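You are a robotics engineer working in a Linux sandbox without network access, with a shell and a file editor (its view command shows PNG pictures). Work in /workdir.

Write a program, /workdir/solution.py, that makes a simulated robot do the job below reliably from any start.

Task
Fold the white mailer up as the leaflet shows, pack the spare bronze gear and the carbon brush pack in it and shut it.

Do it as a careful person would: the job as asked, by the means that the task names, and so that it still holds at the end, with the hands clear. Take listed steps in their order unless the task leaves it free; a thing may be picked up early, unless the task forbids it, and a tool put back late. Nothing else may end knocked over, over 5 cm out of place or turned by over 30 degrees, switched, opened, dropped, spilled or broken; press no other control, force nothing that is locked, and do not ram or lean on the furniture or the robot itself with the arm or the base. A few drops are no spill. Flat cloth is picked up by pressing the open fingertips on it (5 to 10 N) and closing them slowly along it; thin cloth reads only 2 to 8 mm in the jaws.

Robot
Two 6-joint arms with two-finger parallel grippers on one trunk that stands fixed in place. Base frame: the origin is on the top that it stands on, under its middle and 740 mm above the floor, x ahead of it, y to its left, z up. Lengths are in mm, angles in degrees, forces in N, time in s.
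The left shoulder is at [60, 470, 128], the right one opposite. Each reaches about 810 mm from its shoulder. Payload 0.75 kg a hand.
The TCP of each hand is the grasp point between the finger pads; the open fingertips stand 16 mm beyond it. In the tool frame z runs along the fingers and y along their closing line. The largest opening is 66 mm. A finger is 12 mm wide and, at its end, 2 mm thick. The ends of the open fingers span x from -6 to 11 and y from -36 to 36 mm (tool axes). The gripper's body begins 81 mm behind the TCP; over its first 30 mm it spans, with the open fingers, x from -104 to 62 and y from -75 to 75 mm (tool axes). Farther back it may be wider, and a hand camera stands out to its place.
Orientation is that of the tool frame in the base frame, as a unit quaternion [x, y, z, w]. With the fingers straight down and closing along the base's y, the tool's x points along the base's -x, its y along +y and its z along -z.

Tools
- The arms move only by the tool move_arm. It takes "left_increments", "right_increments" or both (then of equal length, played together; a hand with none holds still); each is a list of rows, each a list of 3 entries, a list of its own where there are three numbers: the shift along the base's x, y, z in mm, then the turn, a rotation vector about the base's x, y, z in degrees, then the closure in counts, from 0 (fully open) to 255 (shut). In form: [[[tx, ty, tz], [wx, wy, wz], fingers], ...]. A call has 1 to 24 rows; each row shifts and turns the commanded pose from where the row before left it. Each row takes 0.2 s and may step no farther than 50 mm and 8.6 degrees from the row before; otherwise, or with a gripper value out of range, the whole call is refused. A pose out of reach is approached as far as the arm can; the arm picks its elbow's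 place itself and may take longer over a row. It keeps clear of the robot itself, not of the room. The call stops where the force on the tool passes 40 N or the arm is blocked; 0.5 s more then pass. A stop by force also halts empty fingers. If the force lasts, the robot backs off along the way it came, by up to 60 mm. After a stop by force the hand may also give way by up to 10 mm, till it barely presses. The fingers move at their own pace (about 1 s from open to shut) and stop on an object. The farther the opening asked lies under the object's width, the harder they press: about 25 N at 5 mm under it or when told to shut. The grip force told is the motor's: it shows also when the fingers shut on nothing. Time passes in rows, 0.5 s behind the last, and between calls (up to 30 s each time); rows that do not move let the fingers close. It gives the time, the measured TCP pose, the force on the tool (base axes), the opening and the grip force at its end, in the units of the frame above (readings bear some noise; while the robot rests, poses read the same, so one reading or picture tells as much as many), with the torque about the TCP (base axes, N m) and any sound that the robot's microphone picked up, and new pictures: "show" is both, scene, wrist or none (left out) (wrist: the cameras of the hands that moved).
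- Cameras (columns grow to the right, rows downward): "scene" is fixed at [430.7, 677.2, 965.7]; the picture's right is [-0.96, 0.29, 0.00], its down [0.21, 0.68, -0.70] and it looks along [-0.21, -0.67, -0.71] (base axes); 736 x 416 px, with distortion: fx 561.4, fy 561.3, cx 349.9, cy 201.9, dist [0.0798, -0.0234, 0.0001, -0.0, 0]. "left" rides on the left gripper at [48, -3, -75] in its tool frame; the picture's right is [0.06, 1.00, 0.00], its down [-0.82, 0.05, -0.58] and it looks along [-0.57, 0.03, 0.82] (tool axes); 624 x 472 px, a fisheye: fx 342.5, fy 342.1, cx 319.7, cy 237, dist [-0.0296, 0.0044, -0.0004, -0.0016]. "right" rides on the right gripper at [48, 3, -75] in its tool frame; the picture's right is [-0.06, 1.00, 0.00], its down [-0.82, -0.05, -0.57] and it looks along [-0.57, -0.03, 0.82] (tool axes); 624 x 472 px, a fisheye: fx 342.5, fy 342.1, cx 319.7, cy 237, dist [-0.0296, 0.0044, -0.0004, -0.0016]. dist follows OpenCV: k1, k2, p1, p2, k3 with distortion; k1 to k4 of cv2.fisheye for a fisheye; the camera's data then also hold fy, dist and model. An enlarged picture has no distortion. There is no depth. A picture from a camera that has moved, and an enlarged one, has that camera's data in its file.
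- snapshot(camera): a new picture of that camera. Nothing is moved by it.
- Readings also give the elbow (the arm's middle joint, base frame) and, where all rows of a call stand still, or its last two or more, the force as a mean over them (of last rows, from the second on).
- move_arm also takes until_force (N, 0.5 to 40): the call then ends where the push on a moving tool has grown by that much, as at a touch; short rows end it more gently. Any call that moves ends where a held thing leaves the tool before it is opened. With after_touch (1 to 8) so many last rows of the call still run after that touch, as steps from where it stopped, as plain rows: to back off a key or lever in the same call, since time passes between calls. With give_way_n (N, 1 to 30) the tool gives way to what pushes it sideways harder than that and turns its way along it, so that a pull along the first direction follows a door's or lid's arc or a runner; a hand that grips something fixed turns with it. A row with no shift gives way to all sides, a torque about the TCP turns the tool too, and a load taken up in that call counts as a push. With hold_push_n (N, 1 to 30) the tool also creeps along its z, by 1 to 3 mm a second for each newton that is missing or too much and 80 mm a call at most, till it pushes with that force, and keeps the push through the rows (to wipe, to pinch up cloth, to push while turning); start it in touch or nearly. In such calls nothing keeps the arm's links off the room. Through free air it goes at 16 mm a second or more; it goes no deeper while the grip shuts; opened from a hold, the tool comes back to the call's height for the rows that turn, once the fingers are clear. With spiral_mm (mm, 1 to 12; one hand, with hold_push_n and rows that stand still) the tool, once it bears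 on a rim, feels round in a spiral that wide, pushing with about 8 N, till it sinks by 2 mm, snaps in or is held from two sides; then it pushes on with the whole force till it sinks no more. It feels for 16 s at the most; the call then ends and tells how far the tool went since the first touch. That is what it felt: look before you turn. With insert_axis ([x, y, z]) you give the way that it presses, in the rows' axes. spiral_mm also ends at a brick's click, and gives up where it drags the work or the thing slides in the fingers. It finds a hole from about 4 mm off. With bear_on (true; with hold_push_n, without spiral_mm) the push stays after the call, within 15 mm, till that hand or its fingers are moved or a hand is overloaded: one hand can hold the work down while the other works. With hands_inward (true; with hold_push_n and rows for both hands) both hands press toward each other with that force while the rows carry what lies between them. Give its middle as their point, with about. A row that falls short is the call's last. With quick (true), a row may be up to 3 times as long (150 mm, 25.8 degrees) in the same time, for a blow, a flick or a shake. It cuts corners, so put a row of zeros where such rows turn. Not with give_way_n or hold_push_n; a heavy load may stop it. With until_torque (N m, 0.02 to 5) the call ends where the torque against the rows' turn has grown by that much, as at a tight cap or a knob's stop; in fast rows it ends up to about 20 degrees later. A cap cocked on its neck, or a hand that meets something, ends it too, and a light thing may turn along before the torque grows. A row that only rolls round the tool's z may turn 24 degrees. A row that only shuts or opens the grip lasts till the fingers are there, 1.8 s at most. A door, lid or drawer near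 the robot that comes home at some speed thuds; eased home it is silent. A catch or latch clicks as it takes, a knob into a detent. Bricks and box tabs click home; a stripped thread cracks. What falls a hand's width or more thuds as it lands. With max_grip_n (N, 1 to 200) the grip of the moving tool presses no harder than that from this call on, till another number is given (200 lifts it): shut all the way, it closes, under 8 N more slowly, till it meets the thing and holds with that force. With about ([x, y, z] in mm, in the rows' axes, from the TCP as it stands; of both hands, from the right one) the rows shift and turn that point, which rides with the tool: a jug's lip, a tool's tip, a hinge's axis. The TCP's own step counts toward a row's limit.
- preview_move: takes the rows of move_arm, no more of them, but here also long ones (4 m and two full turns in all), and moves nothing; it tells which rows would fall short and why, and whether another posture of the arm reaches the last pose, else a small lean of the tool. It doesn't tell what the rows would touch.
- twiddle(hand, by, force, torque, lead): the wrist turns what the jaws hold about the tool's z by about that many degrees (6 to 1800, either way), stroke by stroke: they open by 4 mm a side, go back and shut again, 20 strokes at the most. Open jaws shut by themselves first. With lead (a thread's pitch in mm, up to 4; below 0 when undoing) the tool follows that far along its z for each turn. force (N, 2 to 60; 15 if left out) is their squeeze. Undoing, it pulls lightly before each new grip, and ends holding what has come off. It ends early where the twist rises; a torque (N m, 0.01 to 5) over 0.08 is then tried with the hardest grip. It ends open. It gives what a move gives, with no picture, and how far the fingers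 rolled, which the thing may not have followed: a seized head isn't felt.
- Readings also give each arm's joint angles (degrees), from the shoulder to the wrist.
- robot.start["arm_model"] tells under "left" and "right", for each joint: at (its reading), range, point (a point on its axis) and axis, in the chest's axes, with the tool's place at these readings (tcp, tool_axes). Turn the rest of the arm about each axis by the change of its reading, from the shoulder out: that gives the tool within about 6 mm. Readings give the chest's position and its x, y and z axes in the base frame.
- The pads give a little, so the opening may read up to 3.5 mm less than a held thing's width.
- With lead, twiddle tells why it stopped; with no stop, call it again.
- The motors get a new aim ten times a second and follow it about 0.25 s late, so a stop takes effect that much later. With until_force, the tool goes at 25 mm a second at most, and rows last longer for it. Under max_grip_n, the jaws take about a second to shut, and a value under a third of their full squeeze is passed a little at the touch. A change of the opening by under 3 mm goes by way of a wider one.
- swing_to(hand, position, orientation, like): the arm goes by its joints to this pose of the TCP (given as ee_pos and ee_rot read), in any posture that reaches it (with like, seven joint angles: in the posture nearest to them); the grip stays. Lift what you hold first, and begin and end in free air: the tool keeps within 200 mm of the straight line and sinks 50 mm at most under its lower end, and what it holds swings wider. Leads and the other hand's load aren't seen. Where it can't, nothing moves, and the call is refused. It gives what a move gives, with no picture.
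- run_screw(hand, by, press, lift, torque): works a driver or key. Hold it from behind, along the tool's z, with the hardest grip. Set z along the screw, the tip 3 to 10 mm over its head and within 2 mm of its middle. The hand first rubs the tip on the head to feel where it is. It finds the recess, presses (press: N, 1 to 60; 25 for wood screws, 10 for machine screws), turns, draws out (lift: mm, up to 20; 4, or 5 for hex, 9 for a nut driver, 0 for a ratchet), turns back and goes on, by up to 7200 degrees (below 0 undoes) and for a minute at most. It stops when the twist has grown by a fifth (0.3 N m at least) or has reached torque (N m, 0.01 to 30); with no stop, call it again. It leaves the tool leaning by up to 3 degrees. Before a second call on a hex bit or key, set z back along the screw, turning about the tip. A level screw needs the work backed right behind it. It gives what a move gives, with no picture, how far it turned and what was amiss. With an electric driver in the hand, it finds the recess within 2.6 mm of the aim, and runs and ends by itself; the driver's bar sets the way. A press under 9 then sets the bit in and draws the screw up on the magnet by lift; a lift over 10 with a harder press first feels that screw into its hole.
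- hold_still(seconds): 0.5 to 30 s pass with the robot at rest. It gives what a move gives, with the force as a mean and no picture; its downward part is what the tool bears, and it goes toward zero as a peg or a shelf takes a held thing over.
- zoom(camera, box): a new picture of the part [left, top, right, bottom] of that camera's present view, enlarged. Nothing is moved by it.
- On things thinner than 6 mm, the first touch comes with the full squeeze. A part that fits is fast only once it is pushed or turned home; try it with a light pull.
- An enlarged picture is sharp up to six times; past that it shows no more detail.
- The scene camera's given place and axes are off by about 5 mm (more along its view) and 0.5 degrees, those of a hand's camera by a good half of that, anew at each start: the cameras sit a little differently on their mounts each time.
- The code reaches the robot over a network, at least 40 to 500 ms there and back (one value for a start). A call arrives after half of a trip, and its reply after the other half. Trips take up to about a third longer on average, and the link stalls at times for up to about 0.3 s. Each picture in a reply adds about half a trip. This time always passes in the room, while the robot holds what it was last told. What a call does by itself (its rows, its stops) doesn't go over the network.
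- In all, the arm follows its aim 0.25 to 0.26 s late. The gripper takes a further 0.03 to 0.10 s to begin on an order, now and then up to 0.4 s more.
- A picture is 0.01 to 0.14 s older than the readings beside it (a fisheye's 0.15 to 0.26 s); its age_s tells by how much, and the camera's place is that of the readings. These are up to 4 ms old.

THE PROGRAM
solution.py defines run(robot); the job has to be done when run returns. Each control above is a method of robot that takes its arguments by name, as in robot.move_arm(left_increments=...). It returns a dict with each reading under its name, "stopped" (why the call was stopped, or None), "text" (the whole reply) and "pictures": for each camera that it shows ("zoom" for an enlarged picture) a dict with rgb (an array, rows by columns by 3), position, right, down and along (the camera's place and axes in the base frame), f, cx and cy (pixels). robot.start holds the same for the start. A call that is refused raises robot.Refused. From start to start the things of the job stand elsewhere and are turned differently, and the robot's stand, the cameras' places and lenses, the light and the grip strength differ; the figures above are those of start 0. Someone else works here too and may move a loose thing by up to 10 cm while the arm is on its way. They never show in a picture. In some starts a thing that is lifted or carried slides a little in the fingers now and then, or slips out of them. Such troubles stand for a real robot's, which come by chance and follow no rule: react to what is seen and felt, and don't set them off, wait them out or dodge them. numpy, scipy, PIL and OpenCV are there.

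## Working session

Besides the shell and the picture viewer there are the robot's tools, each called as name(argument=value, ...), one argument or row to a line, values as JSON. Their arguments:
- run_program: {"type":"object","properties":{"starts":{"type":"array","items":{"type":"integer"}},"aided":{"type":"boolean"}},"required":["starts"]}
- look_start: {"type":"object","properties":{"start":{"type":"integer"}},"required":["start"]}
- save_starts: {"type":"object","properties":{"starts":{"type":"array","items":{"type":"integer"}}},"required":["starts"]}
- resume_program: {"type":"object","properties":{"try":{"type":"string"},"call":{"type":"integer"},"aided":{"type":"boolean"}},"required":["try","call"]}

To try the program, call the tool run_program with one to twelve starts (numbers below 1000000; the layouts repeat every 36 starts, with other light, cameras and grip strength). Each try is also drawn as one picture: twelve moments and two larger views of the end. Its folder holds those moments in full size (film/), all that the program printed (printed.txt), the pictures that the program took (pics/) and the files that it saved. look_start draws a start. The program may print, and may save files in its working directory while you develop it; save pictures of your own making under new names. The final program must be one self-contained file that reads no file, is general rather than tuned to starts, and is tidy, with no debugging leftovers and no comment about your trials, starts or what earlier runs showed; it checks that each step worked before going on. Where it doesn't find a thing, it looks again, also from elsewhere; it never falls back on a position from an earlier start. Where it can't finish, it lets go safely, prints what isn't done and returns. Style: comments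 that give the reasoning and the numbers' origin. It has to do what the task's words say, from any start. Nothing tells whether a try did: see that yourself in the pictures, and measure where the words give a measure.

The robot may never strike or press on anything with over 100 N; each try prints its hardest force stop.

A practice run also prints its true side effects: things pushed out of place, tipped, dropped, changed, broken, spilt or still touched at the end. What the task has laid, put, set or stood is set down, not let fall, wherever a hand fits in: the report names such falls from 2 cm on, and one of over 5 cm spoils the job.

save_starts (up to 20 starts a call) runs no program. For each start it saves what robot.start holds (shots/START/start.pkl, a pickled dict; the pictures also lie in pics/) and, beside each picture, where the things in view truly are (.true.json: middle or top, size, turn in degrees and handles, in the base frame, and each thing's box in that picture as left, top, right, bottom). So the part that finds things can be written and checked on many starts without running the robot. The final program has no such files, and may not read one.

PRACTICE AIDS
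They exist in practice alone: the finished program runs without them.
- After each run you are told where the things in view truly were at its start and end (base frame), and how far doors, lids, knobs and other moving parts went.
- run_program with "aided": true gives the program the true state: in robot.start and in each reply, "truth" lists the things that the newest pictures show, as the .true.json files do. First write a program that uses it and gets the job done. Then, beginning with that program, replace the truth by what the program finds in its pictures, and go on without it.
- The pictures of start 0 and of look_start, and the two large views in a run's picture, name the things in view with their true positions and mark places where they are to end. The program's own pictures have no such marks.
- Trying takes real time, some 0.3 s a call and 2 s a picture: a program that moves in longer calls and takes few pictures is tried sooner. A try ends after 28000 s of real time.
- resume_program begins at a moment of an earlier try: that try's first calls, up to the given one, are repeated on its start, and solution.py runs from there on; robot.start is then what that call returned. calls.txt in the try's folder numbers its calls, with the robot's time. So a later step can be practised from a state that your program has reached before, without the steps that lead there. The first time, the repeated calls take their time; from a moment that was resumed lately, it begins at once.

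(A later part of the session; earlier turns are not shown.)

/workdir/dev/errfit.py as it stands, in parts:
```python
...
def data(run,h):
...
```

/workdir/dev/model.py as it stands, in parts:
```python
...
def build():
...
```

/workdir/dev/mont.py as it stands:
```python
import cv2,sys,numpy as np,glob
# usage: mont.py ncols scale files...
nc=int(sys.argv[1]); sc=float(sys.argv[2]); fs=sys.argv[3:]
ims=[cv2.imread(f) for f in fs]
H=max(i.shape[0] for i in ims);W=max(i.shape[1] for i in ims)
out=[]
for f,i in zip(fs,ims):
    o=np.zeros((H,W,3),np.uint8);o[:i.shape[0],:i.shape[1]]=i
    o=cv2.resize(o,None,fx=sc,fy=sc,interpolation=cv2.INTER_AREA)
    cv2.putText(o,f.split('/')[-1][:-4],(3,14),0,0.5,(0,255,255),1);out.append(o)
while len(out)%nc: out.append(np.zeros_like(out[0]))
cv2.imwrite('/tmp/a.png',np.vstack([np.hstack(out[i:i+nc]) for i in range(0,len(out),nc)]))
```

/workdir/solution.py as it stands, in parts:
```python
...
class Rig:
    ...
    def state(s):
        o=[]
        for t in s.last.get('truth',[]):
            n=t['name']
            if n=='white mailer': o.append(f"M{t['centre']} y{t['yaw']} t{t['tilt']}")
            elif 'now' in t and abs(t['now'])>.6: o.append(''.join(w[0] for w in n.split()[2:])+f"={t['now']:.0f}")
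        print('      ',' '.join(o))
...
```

```bash
mkdir -p /workdir/src; cd /workdir
cat > src/10_geometry.py <<'E'
import cv2
import numpy as np
from scipy.spatial.transform import Rotation

HANDS = ('left', 'right')
EX, EY, EZ = np.eye(3)


def unit(v):
    v = np.asarray(v, float)
    return v / np.linalg.norm(v)


def skew(a):
    return np.array([[0, -a[2], a[1]], [a[2], 0, -a[0]], [-a[1], a[0], 0]])


def turn(axis, angle):
    """Rotation matrix about a unit axis; angle in radians."""
    k = skew(axis)
    return np.eye(3) + np.sin(angle) * k + (1 - np.cos(angle)) * k @ k


def spin(axis, degrees):
    return turn(axis, np.radians(degrees))


def exp_rot(w):
    angle = np.linalg.norm(w)
    return turn(w / angle, angle) if angle > 1e-12 else np.eye(3)


def log_rot(R):
    return Rotation.from_matrix(R).as_rotvec()


def sind(a):
    return np.sin(np.radians(a))


def cosd(a):
    return np.cos(np.radians(a))


def tool_axes(z, y):
    """Tool orientation with the fingers along z, closing as nearly as can be along y."""
    z = unit(z)
    y = unit(np.asarray(y, float) - z * np.dot(y, z))
    return np.column_stack([np.cross(y, z), y, z])


class Camera:
    """One picture with its lens model and its pose (columns of R: right, down, along)."""

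    def __init__(self, data):
        self.rgb = np.asarray(data['rgb'])
        self.p = np.array(data['position'], float)
        self.R = Rotation.from_matrix(np.column_stack([data[k] for k in ('right', 'down', 'along')])).as_matrix()
        self.f = np.array([data['f'], data.get('fy', data['f'])], float)
        self.c = np.array([data['cx'], data['cy']], float)
        self.model = data.get('model')
        self.dist = data.get('dist')

    def project(self, points, pose=None):
        p, R = pose or (self.p, self.R)
        d = (np.asarray(points, float) - p) @ R
        xy, z, k = d[..., :2], d[..., 2:], self.dist
        if self.model == 'fisheye':
            r = np.linalg.norm(xy, axis=-1, keepdims=True) + 1e-9
            t = np.arctan2(r, z)
            t2 = np.minimum(t * t, 2.5)
            xy = xy / r * t * (1 + t2 * (k[0] + t2 * (k[1] + t2 * (k[2] + t2 * k[3]))))
        else:
            xy = xy / np.maximum(z, 1e-3)
            if self.model == 'radial':
                r2 = np.minimum((xy * xy).sum(-1, keepdims=True), 2.0)
                xy = xy * (1 + r2 * (k[0] + r2 * (k[1] + r2 * k[4])))
        return xy * self.f + self.c


def sample(image, px):
    """Bilinear samples of an image at pixel places px[..., 2]; zero outside."""
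    flat = np.clip(px, -1e4, 1e4).astype(np.float32).reshape(-1, px.shape[-2], 2)
    out = cv2.remap(image, flat[..., 0], flat[..., 1], cv2.INTER_LINEAR, borderMode=cv2.BORDER_CONSTANT)
    return out.reshape(px.shape[:-1] + image.shape[2:])
E
cat > src/20_mailer.py <<'E'


# ---------------------------------------------------------------- the mailer
# Mailer frame: origin under the floor's middle, u along the long side, v toward the lid, z up.
# The outline was measured on rectified pictures of the flat blank (mm).
CARD = 3.0


def make_panels():
    """name -> (parent, point on the crease, crease axis, outline, indices of the outline's sides that are no cut)."""
    def flip(points, su, sv=1):
        return [(su * u, sv * v) for u, v in points]

    notch = [(10.6, -106.2), (9, -100.7), (4.5, -96.5)]
    corner = [(66.8, 200.7), (66.8, 230.5), (65.2, 238), (60.6, 244.8), (53.5, 249.4), (46, 251)]
    ear = [(80, 52), (120.3, 52), (124.3, 56), (124.3, 88), (99.6, 102.8), (80, 104)]
    wing = [(72, 109), (80, 110), (88, 113.5), (95, 118), (103.8, 126.3), (112, 136.5), (120, 149), (120, 176),
            (72, 193.6)]
    panels = {
        'floor': (None, (0, 0), (1, 0), [(83.3, 49), (-83.3, 49), (-83.3, -49), (83.3, -49)], (0, 1, 2, 3)),
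        'front': ('floor', (0, -49), (-1, 0), [(80, -49), (-80, -49), (-80, -106.2)] + flip(notch, -1)
                  + [(0, -95.5)] + notch[::-1] + [(80, -106.2)], (0, 1, 10)),
        'back': ('floor', (0, 49), (1, 0), [(79.7, 49), (79.7, 107), (-79.7, 107), (-79.7, 49)], (0, 1, 2, 3)),
        'lid': ('back', (0, 107), (1, 0), [(72, 107), (72, 200.7), (-72, 200.7), (-72, 107)], (0, 1, 2, 3)),
        'flap': ('lid', (0, 200.7), (1, 0), corner + flip(corner, -1)[::-1], (11,)),
    }
    for s, k in ((1, '+'), (-1, '-')):
        axis = (0, -s)
        panels.update({
            'front ear' + k: ('front', (80 * s, 0), axis, flip(ear, s, -1), (5,)),
            'back ear' + k: ('back', (80 * s, 0), axis, flip(ear, s), (5,)),
            'outer' + k: ('floor', (83.3 * s, 0), axis,
                          flip([(83.3, 50), (83.3, -50), (141.3, -50), (141.3, 50)], s), (0, 2)),
            'top' + k: ('outer' + k, (141.3 * s, 0), axis,
                        flip([(141.3, 45.7), (141.3, -45.7), (148.1, -45.4), (148.1, 45.4)], s), (0, 2)),
            'inner' + k: ('top' + k, (148.1 * s, 0), axis,
                          flip([(148.1, 45.4), (148.1, -45.4), (202.7, -42.7), (202.7, -11), (202.7, 11),
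                                (202.7, 42.7)], s), (0, 3)),
            'wing' + k: ('lid', (71.6 * s, 0), axis, flip(wing, s), (8,)),
        })
    return {name: (parent, np.array([*at, CARD / 2]), np.array([*axis, 0.0]), np.array(outline, float), joined)
            for name, (parent, at, axis, outline, joined) in panels.items()}


PANELS = make_panels()
HINGES = list(PANELS)[1:]
SLOTS = [np.array([(73.9 * s, 10.9), (78.4 * s, 10.9), (78.4 * s, -10.9), (73.9 * s, -10.9)]) for s in (1, -1)]


def panel_poses(angles):
    """name -> (R, t) that carries a point of the flat blank to its place at these crease angles (degrees)."""
    poses = {'floor': (np.eye(3), np.zeros(3))}
    for name in HINGES:
        parent, at, axis = PANELS[name][:3]
        Rp, tp = poses[parent]
        R = spin(axis, angles.get(name, 0.0))
        poses[name] = (Rp @ R, Rp @ (at - R @ at) + tp)
    return poses


def outline_samples(outline, skip=(), hole=False, gap=4.0):
    """Rows (u, v, outward normal) every few mm along an outline."""
    after = np.roll(outline, -1, 0)
    sense = np.sign(np.sum(outline[:, 0] * after[:, 1] - outline[:, 1] * after[:, 0])) * (-1 if hole else 1)
    rows = []
    for i, (a, b) in enumerate(zip(outline, after)):
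        length = np.linalg.norm(b - a)
        if i not in skip and length >= gap:
            n = int(length / gap)
            rows += [[*(a + (b - a) * (k + .5) / n), sense * (b - a)[1] / length, -sense * (b - a)[0] / length]
                     for k in range(n)]
    return np.array(rows).reshape(-1, 4)


CUT_EDGES = {name: outline_samples(panel[3], panel[4]) for name, panel in PANELS.items()}
CUT_EDGES['floor'] = np.vstack([outline_samples(slot, hole=True) for slot in SLOTS])
E
cat > src/30_arm.py <<'E'


# ---------------------------------------------------------------- the arms
JOINTS = [0, 1, 3, 4, 5, 6]                 # of the seven readings; the third joint is fixed
TIP = np.array([2.5, 0.0, 16.0])            # middle of the shut fingertips in the tool frame
# Measured on slow to-and-fro moves: a joint trails its command by its dead band, and sags with its load.
DEAD_BAND = np.radians([0.2, 0.68, 0.43, 0.2, 0.22, 0.22])
SAG = np.radians([0.0, -0.14, -0.14, -0.7, -0.1, 0.0])          # per N m
# An arm's calibration: joint zero errors (6), bending per N m at joints 2 to 5 (4), camera mount (3 + 3).
ARM_MEAN = np.r_[np.zeros(6), np.radians([0, -0.3, 0.1, 0.3]), np.zeros(6)]
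ARM_SPREAD = np.r_[np.radians([1, 1.5, 1.5, 2.5, 2, 2.5]), np.radians([.08, .12, .4, .3]), [2.5] * 3,
                   np.radians([.25] * 3)]
JOINT_PLAY = np.radians([0.07, 0.07, 0.1, 0.15, 0.15, 0.15])    # what the calibration leaves unexplained


class Arm:
    """Kinematics of one arm, with what is known of its errors and of its commanded pose."""

    def __init__(self, start, hand):
        model = start['arm_model'][hand]
        chest = np.array(start['chest position'], float)
        self.hand = hand
        self.at = np.radians(np.array(model['at'])[JOINTS])
        self.limits = np.radians(np.array(model['range'])[JOINTS])
        self.points = np.array(model['point'])[JOINTS] + chest
        self.axes = np.array([unit(a) for a in np.array(model['axis'])[JOINTS]])
        self.tcp = np.array(model['tcp']) + chest
        self.tool = Rotation.from_matrix(np.array(model['tool_axes']).T).as_matrix()
        self.calibration = ARM_MEAN.copy()
        self.read(start)
        self.command = self.forward(self.q + SAG * self.load(self.q))[:2]
        self.aim = self.q.copy()            # joint angles last asked for
        self.side = np.zeros(6)             # which edge of its dead band each joint stands on
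        self.grip = 0

    def read(self, reply):
        # The pose is told more finely than the joint angles, so the angles are refined from it.
        q = np.radians(np.array(reply[self.hand + '_joint angles'])[JOINTS])
        p = np.array(reply[self.hand + '_ee_pos'], float)
        R = Rotation.from_quat(reply[self.hand + '_ee_rot']).as_matrix()
        p0, R0, J = self.forward(q)[:3]
        J = J * np.array([1, 1, 1, 150, 150, 150])[:, None]
        self.q = q + np.linalg.solve(J.T @ J + 2500 * np.eye(6), J.T @ np.r_[p - p0, 150 * log_rot(R @ R0.T)])
        self.reading = (p, R)
        self.width = reply[self.hand + '_width']
        self.force = np.array(reply[self.hand + '_force'], float)

    def forward(self, q):
        """TCP, tool axes, Jacobian, joint axes and joint points at these angles."""
        R, t, axes, points = np.eye(3), np.zeros(3), np.empty((6, 3)), np.empty((6, 3))
        for i in range(6):
            axes[i], points[i] = R @ self.axes[i], R @ self.points[i] + t
            R = R @ turn(self.axes[i], q[i] - self.at[i])
            t = points[i] - R @ self.points[i]
        p = R @ self.tcp + t
        return p, R @ self.tool, np.vstack([np.cross(axes, p - points).T, axes.T]), axes, points

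    def load(self, q):
        """Gravity torque on each joint (N m), from rough link masses."""
        p, R, _, axes, at = self.forward(q)
        mass = np.array([0, 0.8, 0.32, 0.41, 0.12, 0.6])
        centre = np.array([at[0], .3 * at[1] + .7 * at[2], .5 * (at[2] + at[3]), .3 * at[3] + .7 * at[4], at[5],
                           p + R @ [-15, 0, -85]])
        beyond = np.cumsum(mass[::-1])[::-1]
        lever = np.cumsum((mass[:, None] * centre)[::-1], 0)[::-1] - beyond[:, None] * at
        return -9.81e-3 * (lever[:, 1] * axes[:, 0] - lever[:, 0] * axes[:, 1])

    def error(self, q, calibration=None):
        """True joint angles less the motors' readings."""
        c = self.calibration if calibration is None else calibration
        return c[:6] + np.r_[0, c[6:10], 0] * self.load(q)

    def pose(self, q=None):
        """True place of the fingertips' middle and true tool axes."""
        q = self.q if q is None else q
        p, R = self.forward(q + self.error(q))[:2]
        return p + R @ TIP, R

    def solve(self, tip, R, q):
        """Motor angles near q that truly put the fingertips there; None where out of reach."""
        p, error = tip - R @ TIP, self.error(q)
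        q = q.copy()
        for i in range(40):
            p0, R0, J = self.forward(q + error)[:3]
            J = J * np.array([1, 1, 1, 200, 200, 200])[:, None]
            miss = np.r_[p - p0, 200 * log_rot(R @ R0.T)]
            if i > 1 and np.abs(miss).max() < 0.05:
                inside = np.all(q > self.limits[:, 0] + .02) and np.all(q < self.limits[:, 1] - .02)
                return q if inside else None
            step = np.linalg.solve(J.T @ J + 4 * np.eye(6), J.T @ miss)
            q += step * min(1.0, 0.3 / (np.abs(step).max() + 1e-12))
            if i % 4 == 0:
                error = self.error(q)
        return None

    def row(self, q, grip):
        """The row of move_arm that brings the motors to q: the command leads by the dead band and the sag."""
        self.side = np.clip(self.side + (q - self.aim) / np.radians(0.08), -1, 1)
        self.aim, self.grip = q, grip
        p, R = self.forward(q + DEAD_BAND * self.side + SAG * self.load(q))[:2]
        shift, twist = p - self.command[0], np.degrees(log_rot(R @ self.command[1].T))
        share = min(1.0, 49.5 / (np.linalg.norm(shift) + 1e-9), 8.5 / (np.linalg.norm(twist) + 1e-9))
        self.command = (self.command[0] + share * shift, exp_rot(share * np.radians(twist)) @ self.command[1])
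        return [(share * shift).tolist(), (share * twist).tolist(), int(round(grip))]

    def trim(self, gain):
        """In free air the readings tell where the command lies; it is never told."""
        p, R = self.forward(self.q + DEAD_BAND * self.side + SAG * self.load(self.q))[:2]
        p0, R0 = self.command
        self.command = (p0 + gain * (p - p0), exp_rot(gain * log_rot(R @ R0.T)) @ R0)
        self.aim = self.q.copy()
E
cat > src/40_tracker.py <<'E'


# ---------------------------------------------------------------- seeing
# One Kalman filter holds the mailer's place (x, y, yaw), its creases, both arms' calibration and the
# scene camera's error. Every picture is matched against the mailer's cut edges.
PLACE = slice(0, 3)
CREASES = slice(3, 3 + len(HINGES))
ARM_STATE = {'left': slice(19, 35), 'right': slice(35, 51)}
SCENE_STATE = slice(51, 57)
STATES = 57


class Tracker:
    def __init__(self, arms):
        self.arms = arms
        self.x = np.zeros(STATES)
        spread = np.zeros(STATES)
        for hand in HANDS:
            self.x[ARM_STATE[hand]], spread[ARM_STATE[hand]] = ARM_MEAN, ARM_SPREAD
        spread[SCENE_STATE] = np.r_[[6.0] * 3, np.radians([0.5] * 3)]
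        self.P = np.diag(spread ** 2)
        self.loosen(CREASES, 1e-3)

    def loosen(self, index, spread):
        """Forget what is known of some states, down to this spread."""
        index = np.arange(STATES)[index]
        self.P[index, :] = self.P[:, index] = 0
        self.P[index, index] = np.square(spread)

    def put(self, x, y, yaw, mm, degrees):
        self.x[PLACE] = x, y, yaw
        self.loosen(PLACE, [mm, mm, np.radians(degrees)])

    def may_have_slid(self, mm, degrees):
        self.P[PLACE, PLACE] += np.diag(np.square([mm, mm, np.radians(degrees)]))

    def expect(self, spread, **angles):
        for name, angle in angles.items():
            i = CREASES.start + HINGES.index(name)
            self.x[i] = angle
            self.loosen([i], spread)

    def frame(self, x=None):
        x = self.x if x is None else x
        return turn(EZ, x[2]), np.array([x[0], x[1], 0.0])

    def angles(self, x=None):
        return dict(zip(HINGES, (self.x if x is None else x)[CREASES]))

    def camera_pose(self, cam, source, x=None):
        """True pose of a picture's camera; states beyond the filter's own are this picture's joint play."""
        x = self.x if x is None else x
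        if source == 'scene':
            return cam.p + x[SCENE_STATE][:3], exp_rot(x[SCENE_STATE][3:]) @ cam.R
        arm, c = self.arms[source], x[ARM_STATE[source]]
        play = x[STATES:] if len(x) > STATES else 0.0
        p0, R0 = arm.forward(cam.q)[:2]
        p, R = arm.forward(cam.q + arm.error(cam.q, c) + play)[:2]
        return p + R @ (R0.T @ (cam.p - p0) + c[10:13]), R @ exp_rot(c[13:]) @ R0.T @ cam.R

    def camera_twists(self, cam, source, x):
        """Shift (about the origin) and turn of the camera for a unit change of each state."""
        out = np.zeros((len(x), 6))
        p = self.camera_pose(cam, source, x)[0]
        if source == 'scene':
            mount, first = np.eye(3), SCENE_STATE.start
        else:
            arm, first = self.arms[source], ARM_STATE[source].start
            _, mount, _, axes, points = arm.forward(cam.q + arm.error(cam.q, x[ARM_STATE[source]]))
            joints = np.c_[np.cross(points, axes), axes]
            out[first:first + 6] = out[STATES:] = joints
            out[first + 6:first + 10] = (joints * arm.load(cam.q)[:, None])[1:5]
            first += 10
        out[first:first + 3, :3] = mount.T
        out[first + 3:first + 6] = np.c_[np.cross(p, mount.T), mount.T]
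        return out

    def edges(self, x, eye):
        """The cut edges that can be seen from a point: places, tangents, outward normals, state Jacobians."""
        M, origin = self.frame(x)
        poses = {n: (M @ R, M @ t + origin) for n, (R, t) in panel_poses(self.angles(x)).items()}
        points, normals, faces, owner = [], [], [], []
        for i, (name, (R, t)) in enumerate(poses.items()):
            e = CUT_EDGES[name]
            height = CARD if (R.T @ (eye - t))[2] > CARD / 2 else 0.0       # of the face toward the camera
            points.append(np.c_[e[:, :2], np.full(len(e), height)] @ R.T + t)
            normals.append(e[:, 2:] @ R[:, :2].T)
            faces.append(np.tile(R[:, 2], (len(e), 1)))
            owner += [i] * len(e)
        points, normals, faces, owner = np.vstack(points), np.vstack(normals), np.vstack(faces), np.array(owner)
        ray = eye - points
        seen = np.abs((ray * faces).sum(1)) > 0.15 * np.linalg.norm(ray, axis=1)
        for i, (name, (R, t)) in enumerate(poses.items()):
            local, to_eye = (points - t) @ R, ray @ R
            along = (CARD / 2 - local[:, 2]) / np.where(np.abs(to_eye[:, 2]) < 1e-6, 1e-6, to_eye[:, 2])
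            hit = local[:, :2] + along[:, None] * to_eye[:, :2]
            seen &= ~((owner != i) & (along > 0) & (along < 1) & (sample(*panel_mask(name, hit)) > 0))
        J = np.zeros((len(points), 3, CREASES.stop))
        J[:, 0, 0] = J[:, 1, 1] = 1
        J[:, :, 2] = np.cross(EZ, points - origin)
        for i, name in enumerate(PANELS):
            while name != 'floor':
                parent, at, axis = PANELS[name][:3]
                R, t = poses[name]
                J[owner == i, :, CREASES.start + HINGES.index(name)] = np.radians(
                    np.cross(R @ axis, points[owner == i] - R @ at - t))
                name = parent
        return points[seen], np.cross(normals, faces)[seen], normals[seen], J[seen]

    def linearise(self, cam, source, x):
        """Pixel places and pixel normals of the visible edges, and how the states shift them along these."""
        pose = self.camera_pose(cam, source, x)
        points, tangents, normals, J = self.edges(x, pose[0])
        px = cam.project(points, pose)
        D = np.stack([cam.project(points + .1 * e, pose) - px for e in np.eye(3)], -1) / .1
        across = np.einsum('nij,nj->ni', D, tangents)[:, ::-1] * [1, -1]
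        across /= np.linalg.norm(across, axis=1, keepdims=True) + 1e-9
        g = np.einsum('ni,nij->nj', across, D)
        sense = np.sign((g * normals).sum(1))[:, None]
        across, g = across * sense, g * sense
        H = -np.c_[g, np.cross(points, g)] @ self.camera_twists(cam, source, x).T
        H[:, :CREASES.stop] = np.einsum('nj,njk->nk', g, J)
        inside = (px > 0).all(1) & (px < cam.rgb.shape[1::-1]).all(1) & ((points - pose[0]) @ pose[1][:, 2] > 15)
        return px[inside], across[inside], H[inside]

    def match(self, cam, source, seed=0):
        """Fit the states to one picture. Returns (edge points that agree, edge points in view, x, P)."""
        light, clear = edge_images(cam.rgb)
        x0, P0 = self.x, self.P
        if source != 'scene':
            x0 = np.r_[x0, np.zeros(6)]
            P0 = np.block([[P0, np.zeros((STATES, 6))], [np.zeros((6, STATES)), np.diag(JOINT_PLAY ** 2)]])
        values, vectors = np.linalg.eigh(P0 / np.outer(*[np.sqrt(np.diag(P0))] * 2))
        root = np.sqrt(np.diag(P0))[:, None] * vectors * np.sqrt(np.maximum(values, 0))
        # y is the change of the states in units of their spread, so its prior is the unit normal.
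        y, rng = np.zeros(len(x0)), np.random.default_rng(seed)
        px, across, H = self.linearise(cam, source, x0)
        if len(px) < 15:
            return 0, 0, self.x, self.P
        reach = 2.5 * np.percentile(np.linalg.norm(H @ root, axis=1), 90)
        while reach > 8:
            # Too unsure for nearest-edge matching: try many likely states against the blurred picture.
            G = H @ root
            _, size, modes = np.linalg.svd(G, full_matrices=False)
            size = size[:8] / np.sqrt(len(px))
            tries = rng.normal(size=(2500, len(size))) * np.minimum(1.2, reach / 2.5 / size) @ modes[:len(size)]
            tries[0] = 0
            s = np.arange(-int(2 * reach), int(2 * reach) + 1.0)
            gain = step_profiles(cv2.GaussianBlur(light, (0, 0), reach / 14), clear, px, across, s, reach / 8)
            shift = np.clip(np.rint(tries @ G.T - s[0]), 0, len(s) - 1).astype(int)
            score = np.clip(gain, -.1, .3)[np.arange(len(px)), shift].sum(1) - .3 * ((y + tries) ** 2).sum(1)
            y = y + tries[np.argmax(score)]
            px, across, H = self.linearise(cam, source, x0 + root @ y)
            if len(px) < 15:
                return 0, 0, self.x, self.P
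            reach *= 0.55
        for reach in (8, 6, 4, 3, 2):
            s = np.arange(-reach - 1, reach + 1.1, .5)
            gain = step_profiles(light, clear, px, across, s, .5) * np.exp(-.5 * (s / reach) ** 2)
            k, i = gain[:, 1:-1].argmax(1) + 1, np.arange(len(px))
            a, b, c = gain[i, k - 1], gain[i, k], gain[i, k + 1]
            offset = s[k] + .25 * np.clip((a - c) / (a - 2 * b + c - 1e-9), -2, 2)
            in_view = sample(clear, px) > .9
            found = in_view & (b > .04)
            G, r, step = (H @ root)[found], offset[found], np.zeros(len(y))
            for _ in range(6):
                # Neighbouring points err together, so each counts as good to 1.5 px only.
                w = 1 / (1 + ((r - G @ step) / (.15 * reach + .2)) ** 2) / 1.5 ** 2
                A = G.T @ (G * w[:, None]) + np.eye(len(y))
                step = np.linalg.solve(A, G.T @ (w * r) - y)
            y = y + step
            agree = int((np.abs(r - G @ step) < 1).sum())
            if reach > 2:
                px, across, H = self.linearise(cam, source, x0 + root @ y)
                if len(px) < 15:
                    return 0, 0, self.x, self.P
        P = root @ np.linalg.solve(A, root.T)
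        return agree, int(in_view.sum()), (x0 + root @ y)[:STATES], P[:STATES, :STATES]

    def update(self, cam, source, share=0.6):
        """Take a picture in if enough of the edges in view agree with it."""
        agree, in_view, x, P = max((self.match(cam, source, seed) for seed in range(2)), key=lambda m: m[0])
        good = agree >= max(15, share * in_view)
        if good:
            self.x, self.P = x, P + 1e-12 * np.eye(STATES)
            for hand in HANDS:
                self.arms[hand].calibration = x[ARM_STATE[hand]]
        debug_match(self, cam, source, agree, in_view, good, x)  # DEV
        return good


MASK_ORIGIN = np.array([-215.0, -115.0])    # a corner beyond the flat blank; the masks have 1 px per mm
MASKS = {}
for _name, _panel in PANELS.items():
    MASKS[_name] = cv2.fillPoly(np.zeros((376, 431), np.uint8), [np.rint(_panel[3] - MASK_ORIGIN).astype(np.int32)], 1)


def panel_mask(name, points):
    return MASKS[name], points - MASK_ORIGIN


def edge_images(rgb):
    """The weakest colour channel (only white card is bright in it), and where the black robot isn't."""
    light = rgb.min(2).astype(np.float32)
    dark = (rgb.max(2) < 0.3 * np.percentile(light, 97)).astype(np.uint8)
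    dark = cv2.dilate(cv2.morphologyEx(dark, cv2.MORPH_OPEN, np.ones((9, 9))), np.ones((7, 7)))
    clear = np.zeros_like(light)
    clear[3:-3, 3:-3] = 1 - dark[3:-3, 3:-3]
    return np.log(cv2.GaussianBlur(light, (0, 0), 0.7) + 20), clear


def step_profiles(light, clear, px, across, s, half):
    """How much the picture darkens outward, at offsets s along each edge point's normal."""
    inner = px[:, None] + (s - half)[None, :, None] * across[:, None]
    outer = px[:, None] + (s + half)[None, :, None] * across[:, None]
    return (sample(light, inner) - sample(light, outer)) * sample(clear, inner) * sample(clear, outer)
E
cat > src/50_rig.py <<'E'


# ---------------------------------------------------------------- moving
OPEN, SHUT = 0, 255


class Trouble(Exception):
    """A step can't be done or didn't work."""


class Rig:
    """Moves the hands along paths given in the mailer's frame, and takes pictures into the tracker."""

    def __init__(self, robot):
        self.robot, self.reply = robot, robot.start
        self.arms = {hand: Arm(robot.start, hand) for hand in HANDS}
        self.tracker = Tracker(self.arms)
        self.goal = {hand: arm.pose() for hand, arm in self.arms.items()}     # last asked for, base frame
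        self.touching = set()

    def call(self, tool, **arguments):
        self.reply = getattr(self.robot, tool)(**arguments)
        if 'left_ee_pos' in self.reply:
            for arm in self.arms.values():
                arm.read(self.reply)
        debug_call(self, tool)  # DEV
        return self.reply

    def local(self, hand):
        """Where a hand truly is, in the mailer's frame."""
        (M, origin), (tip, R) = self.tracker.frame(), self.arms[hand].pose()
        return M.T @ (tip - origin), M.T @ R

    def move(self, paths, step=30.0, touch=(), frame=None, **options):
        """paths: hand -> list of (fingertips, tool axes[, grip]), equally long and passed together.

        step is the longest shift of a row; touch names the hands that end up pressing on something.
        """
        M, origin = frame or self.tracker.frame()
        paths = {hand: path if isinstance(path, list) else [path] for hand, path in paths.items()}
        plan = {hand: [] for hand in paths}
        at = {hand: (*self.goal[hand], self.arms[hand].grip) for hand in paths}
        count = max(map(len, paths.values()))
        for i in range(count):
            ends, rows = {}, 1.0
            for hand, path in paths.items():
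                tip, R, *grip = path[min(i, len(path) - 1)]
                tip, R = origin + M @ np.asarray(tip, float), M @ R
                ends[hand] = (tip, R, grip[0] if grip else at[hand][2])
                rows = max(rows, np.linalg.norm(tip - at[hand][0]) / step,
                           np.degrees(np.linalg.norm(log_rot(R @ at[hand][1].T))) / min(7.0, 0.7 * step))
            rows = int(np.ceil(rows - 1e-6))
            shares = list(np.arange(1, rows + 1) / rows)
            if i == count - 1 and step > 12 and rows > 1:
                shares[-1:] = [1 - 0.3 / rows, 1.0]                 # ease out, or the joints overshoot
            for hand, (tip, R, grip) in ends.items():
                tip0, R0, grip0 = at[hand]
                w = log_rot(R @ R0.T)
                plan[hand] += [(tip0 + t * (tip - tip0), exp_rot(t * w) @ R0, grip) for t in shares]
            at = ends
        for hand, steps in plan.items():
            q = self.arms[hand].aim
            for i, (tip, R, grip) in enumerate(steps):
                q = self.arms[hand].solve(tip, R, q)
                if q is None:
                    raise Trouble(f'the {hand} hand cannot reach {np.round(tip)}')
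                steps[i] = (q, grip)
        total = len(next(iter(plan.values())))
        for first in range(0, total, 24):
            rows = {hand + '_increments': [self.arms[hand].row(*s) for s in steps[first:first + 24]]
                    for hand, steps in plan.items()}
            reply = self.call('move_arm', **rows, **options)
            if reply['stopped'] or any('out of reach' in key for key in reply):
                for hand in paths:
                    arm = self.arms[hand]
                    arm.command, arm.aim, arm.side = arm.reading, arm.q.copy(), np.zeros(6)
                    self.goal[hand] = arm.pose()
                debug_move(self, paths)  # DEV
                return False
        for hand in paths:
            self.goal[hand] = at[hand][:2]
            if hand not in touch:
                self.arms[hand].trim(0.6)
        debug_move(self, paths)  # DEV
        return True

    def picture(self, source):
        cam = Camera(self.call('snapshot', camera=source)['pictures'][source])
        if source != 'scene':
            cam.q = self.arms[source].q.copy()
        return cam

    def look(self, *sources, share=0.6):
        return [self.tracker.update(self.picture(source), source, share) for source in sources]
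E
cat > dev/debug.py <<'E'


# ---------------------------------------------------------------- DEV harness
import pickle, os, traceback
np.set_printoptions(precision=1, suppress=True, linewidth=170)
DBG = dict(calls=0, truth={}, fresh=set(), n=0)
def log(*a):
    with open('log.txt', 'a') as f: print(*a, file=f)
SHORT = {'front wall': 'front', 'back wall': 'back', 'lid': 'lid', 'tuck flap': 'flap'}
for _k, _s in (('right', '+'), ('left', '-')):
    SHORT.update({_k + ' front ear': 'front ear' + _s, _k + ' back ear': 'back ear' + _s, _k + ' outer wall': 'outer' + _s,
                  _k + ' wall top': 'top' + _s, _k + ' inner wall': 'inner' + _s, _k + ' lid wing': 'wing' + _s})
def abbr(n): return n.replace('front ear', 'fe').replace('back ear', 'be').replace('outer', 'o').replace('inner', 'i').replace('top', 't').replace('wing', 'w')
def debug_call(rig, tool):
    DBG['calls'] += 1; DBG['clock'] = rig.reply.get('clock', DBG.get('clock'))
    DBG['fresh'] = set()
    for t in rig.reply.get('truth', []):
        DBG['truth'][t['name']] = t; DBG['fresh'].add(t['name'])
    for l in rig.reply['text'].split('\n'):
        if not l.startswith(('clock', 'left_', 'right_', 'chest', 'left joints', 'right joints', 'stops so far')) and 'times; it has' not in l and l.strip():
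            log('   !', l[:200])
def truth_line():
    o = []
    for n in DBG['truth']:
        t = DBG['truth'][n]
        if n not in DBG['fresh']: continue
        if n == 'white mailer': o.insert(0, f"M({t['centre'][0]:.0f},{t['centre'][1]:.0f},{t['centre'][2]:.0f}) y{t['yaw']:.0f} t{t['tilt']}")
        elif 'now' in t and abs(t['now']) > .9: o.append(f"{abbr(SHORT[n[13:]])}={t['now']:.0f}")
    return ' '.join(o)
def debug_move(rig, paths):
    M, c = rig.tracker.frame(); o = f"#{DBG['calls']} {DBG['clock']:.0f}s"
    for h in paths:
        a = rig.arms[h]
        o += f" {h[0].upper()}{rig.local(h)[0]} e{M.T @ (a.pose()[0] - rig.goal[h][0])} F{np.round(M.T @ a.force).astype(int)}" + (f" w{a.width}" if 0.3 < a.width < 65 else '')
    log(o, '|', truth_line())
def debug_match(tr, cam, source, agree, in_view, good, x):
    sd = np.sqrt(np.diag(tr.P))
    log(f"#{DBG['calls']} match {source} {agree}/{in_view} {'ok' if good else 'BAD'} ({x[0]:.1f},{x[1]:.1f}) y{np.degrees(x[2]):.1f} sd{sd[:2]}",
        ' '.join(f'{abbr(n)}={a:.0f}~{s:.0f}' for n, a, s in zip(HINGES, x[CREASES], sd[CREASES]) if abs(a) > 1 or s > 1), '|', truth_line())
    im = cv2.resize(cam.rgb[:, :, ::-1], None, fx=1, fy=1)
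    px = tr.linearise(cam, source, np.r_[x, np.zeros(6)] if source != 'scene' else x)[0]
    for p in px: cv2.circle(im, (int(p[0] * 16), int(p[1] * 16)), 14, (0, 0, 255), -1, cv2.LINE_AA, 4)
    cv2.imwrite(f"m{DBG['calls']:03d}_{source}.jpg", im)
def checkpoint(rig, name):
    r, rep = rig.robot, rig.reply; rig.robot = rig.reply = None
    st = dict(rig.__dict__); st['arms'] = {h: a.__dict__ for h, a in rig.arms.items()}; st['tracker'] = {k: v for k, v in rig.tracker.__dict__.items() if k != 'arms'}
    pickle.dump((st, DBG), open(f'ck_{name}.pkl', 'wb')); rig.robot, rig.reply = r, rep
    log(f"== checkpoint {name} call {DBG['calls']}")
def restore(robot, path):
    st, d = pickle.load(open(path, 'rb')); DBG.update(d)
    rig = Rig.__new__(Rig); rig.__dict__.update(st); rig.robot, rig.reply = robot, robot.start
    rig.arms = {}
    for h in HANDS:
        a = rig.arms[h] = Arm.__new__(Arm); a.__dict__.update(st['arms'][h])
    rig.tracker = Tracker.__new__(Tracker); rig.tracker.__dict__.update(st['tracker']); rig.tracker.arms = rig.arms
    return rig
def truth_place(rig, mm=1., deg=.5):
    t = DBG['truth']['white mailer']; rig.tracker.put(t['centre'][0], t['centre'][1], np.radians(t['yaw']), mm, deg)
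def see(rig, *src, w=170, at=(0, 30, 30)):
    """pictures for me: zoom on the mailer, hand cameras"""
    for s in src or ('zoom',):
        if s == 'zoom':
            if 'scene' not in DBG: DBG['scene'] = rig.call('snapshot', camera='scene')['pictures']['scene']
            c = Camera(DBG['scene']); M, o = rig.tracker.frame(); P = o + M @ np.array(at, float)
            x, y = c.project(P); r = w * 1.5 * c.f[0] / np.linalg.norm(P - c.p)
            rig.call('zoom', camera='scene', box=[int(max(0, x - r)), int(max(0, y - r * .565)), int(min(736, x + r)), int(min(416, y + r * .565))])
        else: rig.call('snapshot', camera=s)
        log(f"#{DBG['calls']} see {s} |", truth_line())
def guarded(f):
    def run(robot):
        for t in robot.start.get('truth', []): DBG['truth'][t['name']] = t
        try: f(robot)
        except Exception: log(traceback.format_exc()[-900:]); print('EXC')
    return run
E
cat > dev/build.py <<'E'
import sys,glob,re
# build.py <exp.py> : dev build.   build.py final : strips '# DEV' lines
src=''.join(open(f).read() for f in sorted(glob.glob('/workdir/src/*.py')))
if sys.argv[1]=='final':
    src=''.join(l for l in src.splitlines(True) if not l.rstrip().endswith('# DEV'))
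else:
    src+=open('/workdir/dev/debug.py').read()+'\n'+open(sys.argv[1]).read()
open('/workdir/solution.py','w').write(src); compile(src,'s','exec')
E
cat > dev/e1.py <<'E'
def lean(side, deg, roll=0, swing=0):
    R = tool_axes([-side * sind(deg), 0, -cosd(deg)], [0, -side, 0])
    return spin(EX, swing) @ R @ spin(EZ, roll)
def calibrate(rig):
    views = [(70, 10, 150, 0, 0, 0), (120, -20, 110, 25, 70, 0), (130, 20, 100, 30, -70, 0), (110, -60, 90, 15, 0, 20), (160, 0, 70, 25, 0, 0)]
    for u, v, z, ln, roll, sw in views:
        rig.move({h: ((s * max(u, 115), v, z), lean(s, ln, roll * s, sw), OPEN) for h, s in (('left', 1), ('right', -1))})
        rig.look('left', 'right')
    rig.look('scene')
    for h in HANDS:
        c = rig.arms[h].calibration; log(h, np.degrees(c[:10]), c[10:13], np.degrees(c[13:]))
@guarded
def run(robot):
    rig = Rig(robot); truth_place(rig, 5, 2)
    calibrate(rig)
    checkpoint(rig, 'cal')
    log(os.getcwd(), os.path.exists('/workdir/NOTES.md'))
E
python3 dev/build.py dev/e1.py
```

```text
(no output)
```

run_program(
  starts=[32],
  aided=true,
)

```text
start 32: the program ran to its end; ended at 21 s after 16 calls; force stops 0; side effects: none; picture: runs/008_start32/film.png
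truly, at the start (base frame, mm): white mailer middle [247.0, 25.0, 2.0], turned 93.0 degrees; spare bronze gear middle [277.0, -340.0, 8.0], turned -72.0 degrees; white mailer inside top [243.0, 25.0, 3.0], turned 93.0 degrees; carbon brush pack middle [60.0, -215.0, 9.0], turned 138.0 degrees; white mailer front wall middle [325.0, 29.0, 2.0], turned to 0.0 degrees (shut 90.0, open 0.0); white mailer left front ear middle [329.0, -72.0, 2.0], turned to -0.0 degrees (shut 90.0, open 0.0); white mailer left outer wall middle [253.0, -87.0, 2.0], turned to -0.0 degrees (shut 90.0, open 0.0); white mailer left wall top middle [254.0, -119.0, 2.0], turned to -0.0 degrees (shut 90.0, open 0.0); white mailer back wall middle [169.0, 22.0, 2.0], turned to -0.0 degrees (shut 90.0, open 0.0); white mailer left back ear middle [176.0, -79.0, 2.0], turned to 0.0 degrees (shut 90.0, open 0.0); white mailer left inner wall middle [256.0, -151.0, 2.0], turned to -0.0 degrees (shut 90.0, open 0.0); white mailer right front ear middle [319.0, 130.0, 2.0], turned to -0.0 degrees (shut 90.0, open 0.0); white mailer right outer wall middle [242.0, 138.0, 2.0], turned to -0.0 degrees (shut 90.0, open 0.0); white mailer right back ear middle [166.0, 123.0, 2.0], turned to 0.0 degrees (shut 90.0, open 0.0); white mailer right wall top middle [240.0, 170.0, 2.0], turned to -0.0 degrees (shut 90.0, open 0.0); white mailer lid middle [93.0, 18.0, 2.0], turned to -0.0 degrees (shut 90.0, open 0.0)
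truly, at the end (base frame, mm): white mailer middle [247.0, 25.0, 2.0], turned 93.0 degrees; spare bronze gear middle [277.0, -340.0, 8.0], turned -72.0 degrees; white mailer inside top [243.0, 25.0, 3.0], turned 93.0 degrees; carbon brush pack middle [60.0, -215.0, 9.0], turned 138.0 degrees; white mailer right inner wall middle [239.0, 201.0, 2.0], turned to -0.0 degrees (shut 90.0, open 0.0); white mailer right wall top middle [240.0, 170.0, 2.0], turned to -0.0 degrees (shut 90.0, open 0.0); white mailer left inner wall middle [256.0, -151.0, 2.0], turned to -0.0 degrees (shut 90.0, open 0.0); white mailer left wall top middle [254.0, -119.0, 2.0], turned to -0.0 degrees (shut 90.0, open 0.0); white mailer right outer wall middle [242.0, 138.0, 2.0], turned to -0.0 degrees (shut 90.0, open 0.0); white mailer left outer wall middle [253.0, -87.0, 2.0], turned to -0.0 degrees (shut 90.0, open 0.0); white mailer right front ear middle [319.0, 130.0, 2.0], turned to -0.0 degrees (shut 90.0, open 0.0); white mailer left front ear middle [329.0, -72.0, 2.0], turned to -0.0 degrees (shut 90.0, open 0.0); white mailer right back ear middle [166.0, 123.0, 2.0], turned to 0.0 degrees (shut 90.0, open 0.0); white mailer left back ear middle [176.0, -79.0, 2.0], turned to 0.0 degrees (shut 90.0, open 0.0); white mailer left lid wing middle [97.0, -75.0, 2.0], turned to 0.0 degrees (shut 90.0, open 0.0); white mailer right lid wing middle [89.0, 111.0, 2.0], turned to 0.0 degrees (shut 90.0, open 0.0)
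truly, parts that move: white mailer front wall turns from 90 (shut) to 0 (open) degrees: 0 at the start, 0 to 0 on the way, 0 at the end; white mailer left front ear turns from 90 (shut) to 0 (open) degrees: -0 at the start, -0 to -0 on the way, -0 at the end; white mailer left outer wall turns from 90 (shut) to 0 (open) degrees: -0 at the start, -0 to -0 on the way, -0 at the end; white mailer left wall top turns from 90 (shut) to 0 (open) degrees: -0 at the start, -0 to -0 on the way, -0 at the end; white mailer back wall turns from 90 (shut) to 0 (open) degrees: -0 at the start, -0 to -0 on the way, -0 at the end; white mailer left back ear turns from 90 (shut) to 0 (open) degrees: 0 at the start, 0 to 0 on the way, 0 at the end; white mailer left inner wall turns from 90 (shut) to 0 (open) degrees: -0 at the start, -0 to -0 on the way, -0 at the end; white mailer right front ear turns from 90 (shut) to 0 (open) degrees: -0 at the start, -0 to -0 on the way, -0 at the end
```

```bash
cd /workdir; cat > dev/last.sh <<'E'
#!/bin/bash
# last.sh [n lines] : tail of newest run's log
d=$(ls -td /workdir/runs/*/ | head -1); echo $d $(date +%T); tail -n ${1:-40} $d/log.txt | cut -c1-${2:-230}
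E
chmod +x dev/last.sh; dev/last.sh
```

```text
/workdir/runs/008_start32/ 08:30:44
#1 4s L[114.2   9.5 147.5] e[-0.8 -0.5 -2.5] F[-12  -4   3] R[-113.4    9.3  150.4] e[ 1.6 -0.7  0.4] F[-10   5  -2] | M(247,25,2) y93 t0
   ! taken
#2 match left 347/351 ok (248.3,25.7) y91.6 sd[4.2 3.9]  | M(247,25,2) y93 t0
   ! taken
#3 match right 337/345 ok (249.4,26.4) y92.1 sd[3.4 3.2]  | M(247,25,2) y93 t0
#4 8s L[120.2 -20.  107.3] e[ 0.2  0.  -2.7] F[-1 -1  5] R[-120.7  -19.9  108. ] e[-0.7  0.1 -2. ] F[ 1 -1  4] | M(247,25,2) y93 t0
   ! taken
#5 match left 306/332 ok (250.5,24.8) y92.0 sd[3.3 2.8]  | M(247,25,2) y93 t0
   ! taken
#6 match right 309/337 ok (252.5,26.0) y92.5 sd[2.9 2.5]  | M(247,25,2) y93 t0
#7 14s L[130.7  19.4 101.4] e[ 0.7 -0.6  1.4] F[-9 -7 -1] R[-130.5   20.7   99.2] e[-0.5  0.7 -0.8] F[ 9 -8 -1] | M(247,25,2) y93 t0
   ! taken
#8 match left 261/261 ok (252.6,25.1) y92.7 sd[2.7 2.3]  | M(247,25,2) y93 t0
   ! taken
#9 match right 257/259 ok (250.8,25.5) y92.5 sd[2.1 2.2]  | M(247,25,2) y93 t0
#10 18s L[115.8 -59.   89.9] e[ 0.8  1.  -0.1] F[ 7  9 -1] R[-116.6  -61.5   91.7] e[-1.6 -1.5  1.7] F[-9  9 -2] | M(247,25,2) y93 t0
   ! taken
#11 match left 318/341 ok (251.1,25.3) y92.5 sd[1.8 1.8]  | M(247,25,2) y93 t0
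   ! taken
#12 match right 305/331 ok (251.8,25.4) y92.6 sd[1.1 1.4]  | M(247,25,2) y93 t0
#13 20s L[160.8  -0.4  71.1] e[ 0.8 -0.4  1.1] F[-7 -7 -1] R[-159.3    0.5   70.8] e[0.7 0.5 0.8] F[ 8 -8 -2] | M(247,25,2) y93 t0
   ! taken
#14 match left 338/342 ok (252.1,24.9) y92.5 sd[1.1 1.4]  | M(247,25,2) y93 t0
   ! taken
#15 match right 323/340 ok (252.2,25.2) y92.5 sd[1.  1.3]  | M(247,25,2) y93 t0
   ! taken
#16 match scene 316/337 ok (252.2,25.0) y92.5 sd[1.  1.3]  | M(247,25,2) y93 t0
left [ 0.   0.1  0.3 -0.3 -0.5  2.   0.  -0.3  0.2  0.4] [-1.7  1.  -1.2] [-0.   0.1 -0. ]
right [-0.8 -0.4  1.3  1.6 -1.  -0.3  0.  -0.3  0.   0.3] [-4.8  0.4  1.7] [-0.2 -0.1 -0. ]
== checkpoint cal call 16
/workdir/runs/008_start32 True
```

```bash
cd /workdir
sed -i "s/and 'times; it has' not in l and l.strip()/and 'times; it has' not in l and l.strip() not in ('', 'taken')/" dev/debug.py
sed -n '1,11p' dev/e1.py > dev/common.py
sed -i "s#open('/workdir/dev/debug.py').read()+#open('/workdir/dev/debug.py').read()+open('/workdir/dev/common.py').read()+#" dev/build.py
cat > dev/e2.py <<'E'
@guarded
def run(robot):
    rig = restore(robot, '/workdir/runs/008_start32/ck_cal.pkl')
    L = lean(1, 35); R = lean(-1, 40, -90)
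    rig.move({'left': ((50, 0, 20), L, SHUT), 'right': ((-212, 25, 15), R, SHUT)})
    rig.move({'left': ((50, 0, 6), L), 'right': ((-212, 25, 4), R)}, step=6)
    rig.move({'left': ((50, 0, -4), L), 'right': ((-212, 25, -3), R)}, step=3, touch=HANDS)
    z = rig.local('right')[0][2]
    rig.move({'right': ((-212, 25, z + .5), R)}, step=3, touch=HANDS)
    rig.move({'right': ((-205, 25, z + .5), R)}, step=2, touch=HANDS)
    rig.move({'right': ((-199, 25, z + .5), R)}, step=2, touch=HANDS)
    see(rig, 'right')
    def arc(a0, a1, r0, r1):
        return [((-83.3 - r * cosd(a), 25, z + r * sind(a)), R) for a, r in zip(np.linspace(a0, a1, 5)[1:], np.linspace(r0, r1, 5)[1:])]
    rig.move({'right': arc(0, 8, 115.7, 114)}, step=4, touch=HANDS); see(rig, 'right', 'zoom')
    rig.move({'right': arc(8, 30, 114, 105)}, step=10, touch=HANDS); see(rig)
    rig.move({'right': arc(30, 60, 105, 90)}, step=10, touch=HANDS); see(rig)
    checkpoint(rig, 'a60')
    rig.move({'right': ((-200, 25, 110), R)}); see(rig, 'zoom', 'right')
E
python3 dev/build.py dev/e2.py
```

```text
(no output)
```

resume_program(
  try="008_start32",
  call=16,
  aided=true,
)

```text
start 32: the program ran to its end; ended at 21 s after 0 calls; force stops 0; side effects: none; picture: runs/009_start32/film.png
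truly, at the start (base frame, mm): white mailer middle [247.0, 25.0, 2.0], turned 93.0 degrees; spare bronze gear middle [277.0, -340.0, 8.0], turned -72.0 degrees; white mailer inside top [243.0, 25.0, 3.0], turned 93.0 degrees; carbon brush pack middle [60.0, -215.0, 9.0], turned 138.0 degrees; white mailer front wall middle [325.0, 29.0, 2.0], turned to 0.0 degrees (shut 90.0, open 0.0); white mailer left front ear middle [329.0, -72.0, 2.0], turned to -0.0 degrees (shut 90.0, open 0.0); white mailer left outer wall middle [253.0, -87.0, 2.0], turned to -0.0 degrees (shut 90.0, open 0.0); white mailer left wall top middle [254.0, -119.0, 2.0], turned to -0.0 degrees (shut 90.0, open 0.0); white mailer back wall middle [169.0, 22.0, 2.0], turned to -0.0 degrees (shut 90.0, open 0.0); white mailer left back ear middle [176.0, -79.0, 2.0], turned to 0.0 degrees (shut 90.0, open 0.0); white mailer left inner wall middle [256.0, -151.0, 2.0], turned to -0.0 degrees (shut 90.0, open 0.0); white mailer right front ear middle [319.0, 130.0, 2.0], turned to -0.0 degrees (shut 90.0, open 0.0); white mailer right outer wall middle [242.0, 138.0, 2.0], turned to -0.0 degrees (shut 90.0, open 0.0); white mailer right back ear middle [166.0, 123.0, 2.0], turned to 0.0 degrees (shut 90.0, open 0.0); white mailer right wall top middle [240.0, 170.0, 2.0], turned to -0.0 degrees (shut 90.0, open 0.0); white mailer lid middle [93.0, 18.0, 2.0], turned to -0.0 degrees (shut 90.0, open 0.0)
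truly, at the end (base frame, mm): white mailer middle [247.0, 25.0, 2.0], turned 93.0 degrees; spare bronze gear middle [277.0, -340.0, 8.0], turned -72.0 degrees; white mailer inside top [243.0, 25.0, 3.0], turned 93.0 degrees; carbon brush pack middle [60.0, -215.0, 9.0], turned 138.0 degrees; white mailer right inner wall middle [239.0, 201.0, 2.0], turned to -0.0 degrees (shut 90.0, open 0.0); white mailer right wall top middle [240.0, 170.0, 2.0], turned to -0.0 degrees (shut 90.0, open 0.0); white mailer left inner wall middle [256.0, -151.0, 2.0], turned to -0.0 degrees (shut 90.0, open 0.0); white mailer left wall top middle [254.0, -119.0, 2.0], turned to -0.0 degrees (shut 90.0, open 0.0); white mailer right outer wall middle [242.0, 138.0, 2.0], turned to -0.0 degrees (shut 90.0, open 0.0); white mailer left outer wall middle [253.0, -87.0, 2.0], turned to -0.0 degrees (shut 90.0, open 0.0); white mailer right front ear middle [319.0, 130.0, 2.0], turned to -0.0 degrees (shut 90.0, open 0.0); white mailer left front ear middle [329.0, -72.0, 2.0], turned to -0.0 degrees (shut 90.0, open 0.0); white mailer right back ear middle [166.0, 123.0, 2.0], turned to 0.0 degrees (shut 90.0, open 0.0); white mailer left back ear middle [176.0, -79.0, 2.0], turned to 0.0 degrees (shut 90.0, open 0.0); white mailer left lid wing middle [97.0, -75.0, 2.0], turned to 0.0 degrees (shut 90.0, open 0.0); white mailer right lid wing middle [89.0, 111.0, 2.0], turned to 0.0 degrees (shut 90.0, open 0.0)
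truly, parts that move: white mailer front wall turns from 90 (shut) to 0 (open) degrees: 0 at the start, 0 to 0 on the way, 0 at the end; white mailer left front ear turns from 90 (shut) to 0 (open) degrees: -0 at the start, -0 to -0 on the way, -0 at the end; white mailer left outer wall turns from 90 (shut) to 0 (open) degrees: -0 at the start, -0 to -0 on the way, -0 at the end; white mailer left wall top turns from 90 (shut) to 0 (open) degrees: -0 at the start, -0 to -0 on the way, -0 at the end; white mailer back wall turns from 90 (shut) to 0 (open) degrees: -0 at the start, -0 to -0 on the way, -0 at the end; white mailer left back ear turns from 90 (shut) to 0 (open) degrees: 0 at the start, 0 to 0 on the way, 0 at the end; white mailer left inner wall turns from 90 (shut) to 0 (open) degrees: -0 at the start, -0 to -0 on the way, -0 at the end; white mailer right front ear turns from 90 (shut) to 0 (open) degrees: -0 at the start, -0 to -0 on the way, -0 at the end
EXC
```

```bash
cd /workdir; dev/last.sh; d=$(ls -td runs/*/ | head -1); python3 dev/mont.py 3 0.7 $(ls $d/pics/*.png | grep -v scene | tail -6)
```

```text
/workdir/runs/009_start32/ 08:32:08
Traceback (most recent call last):
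  File "solution.py", line 654, in run
    try: f(robot)
         ~^^^^^^^
  File "solution.py", line 673, in run
    rig.move({'left': ((50, 0, 20), L, SHUT), 'right': ((-212, 25, 15), R, SHUT)})
    ~~~~~~~~^^^^^^^^^^^^^^^^^^^^^^^^^^^^^^^^^^^^^^^^^^^^^^^^^^^^^^^^^^^^^^^^^^^^^^
  File "solution.py", line 554, in move
    raise Trouble(f'the {hand} hand cannot reach {np.round(tip)}')
<run_path>.Trouble: the right hand cannot reach [ 242. -176.   28.]
Traceback (most recent call last):
  File "/workdir/dev/mont.py", line 5, in <module>
    H=max(i.shape[0] for i in ims);W=max(i.shape[1] for i in ims)
ValueError: max() iterable argument is empty
```

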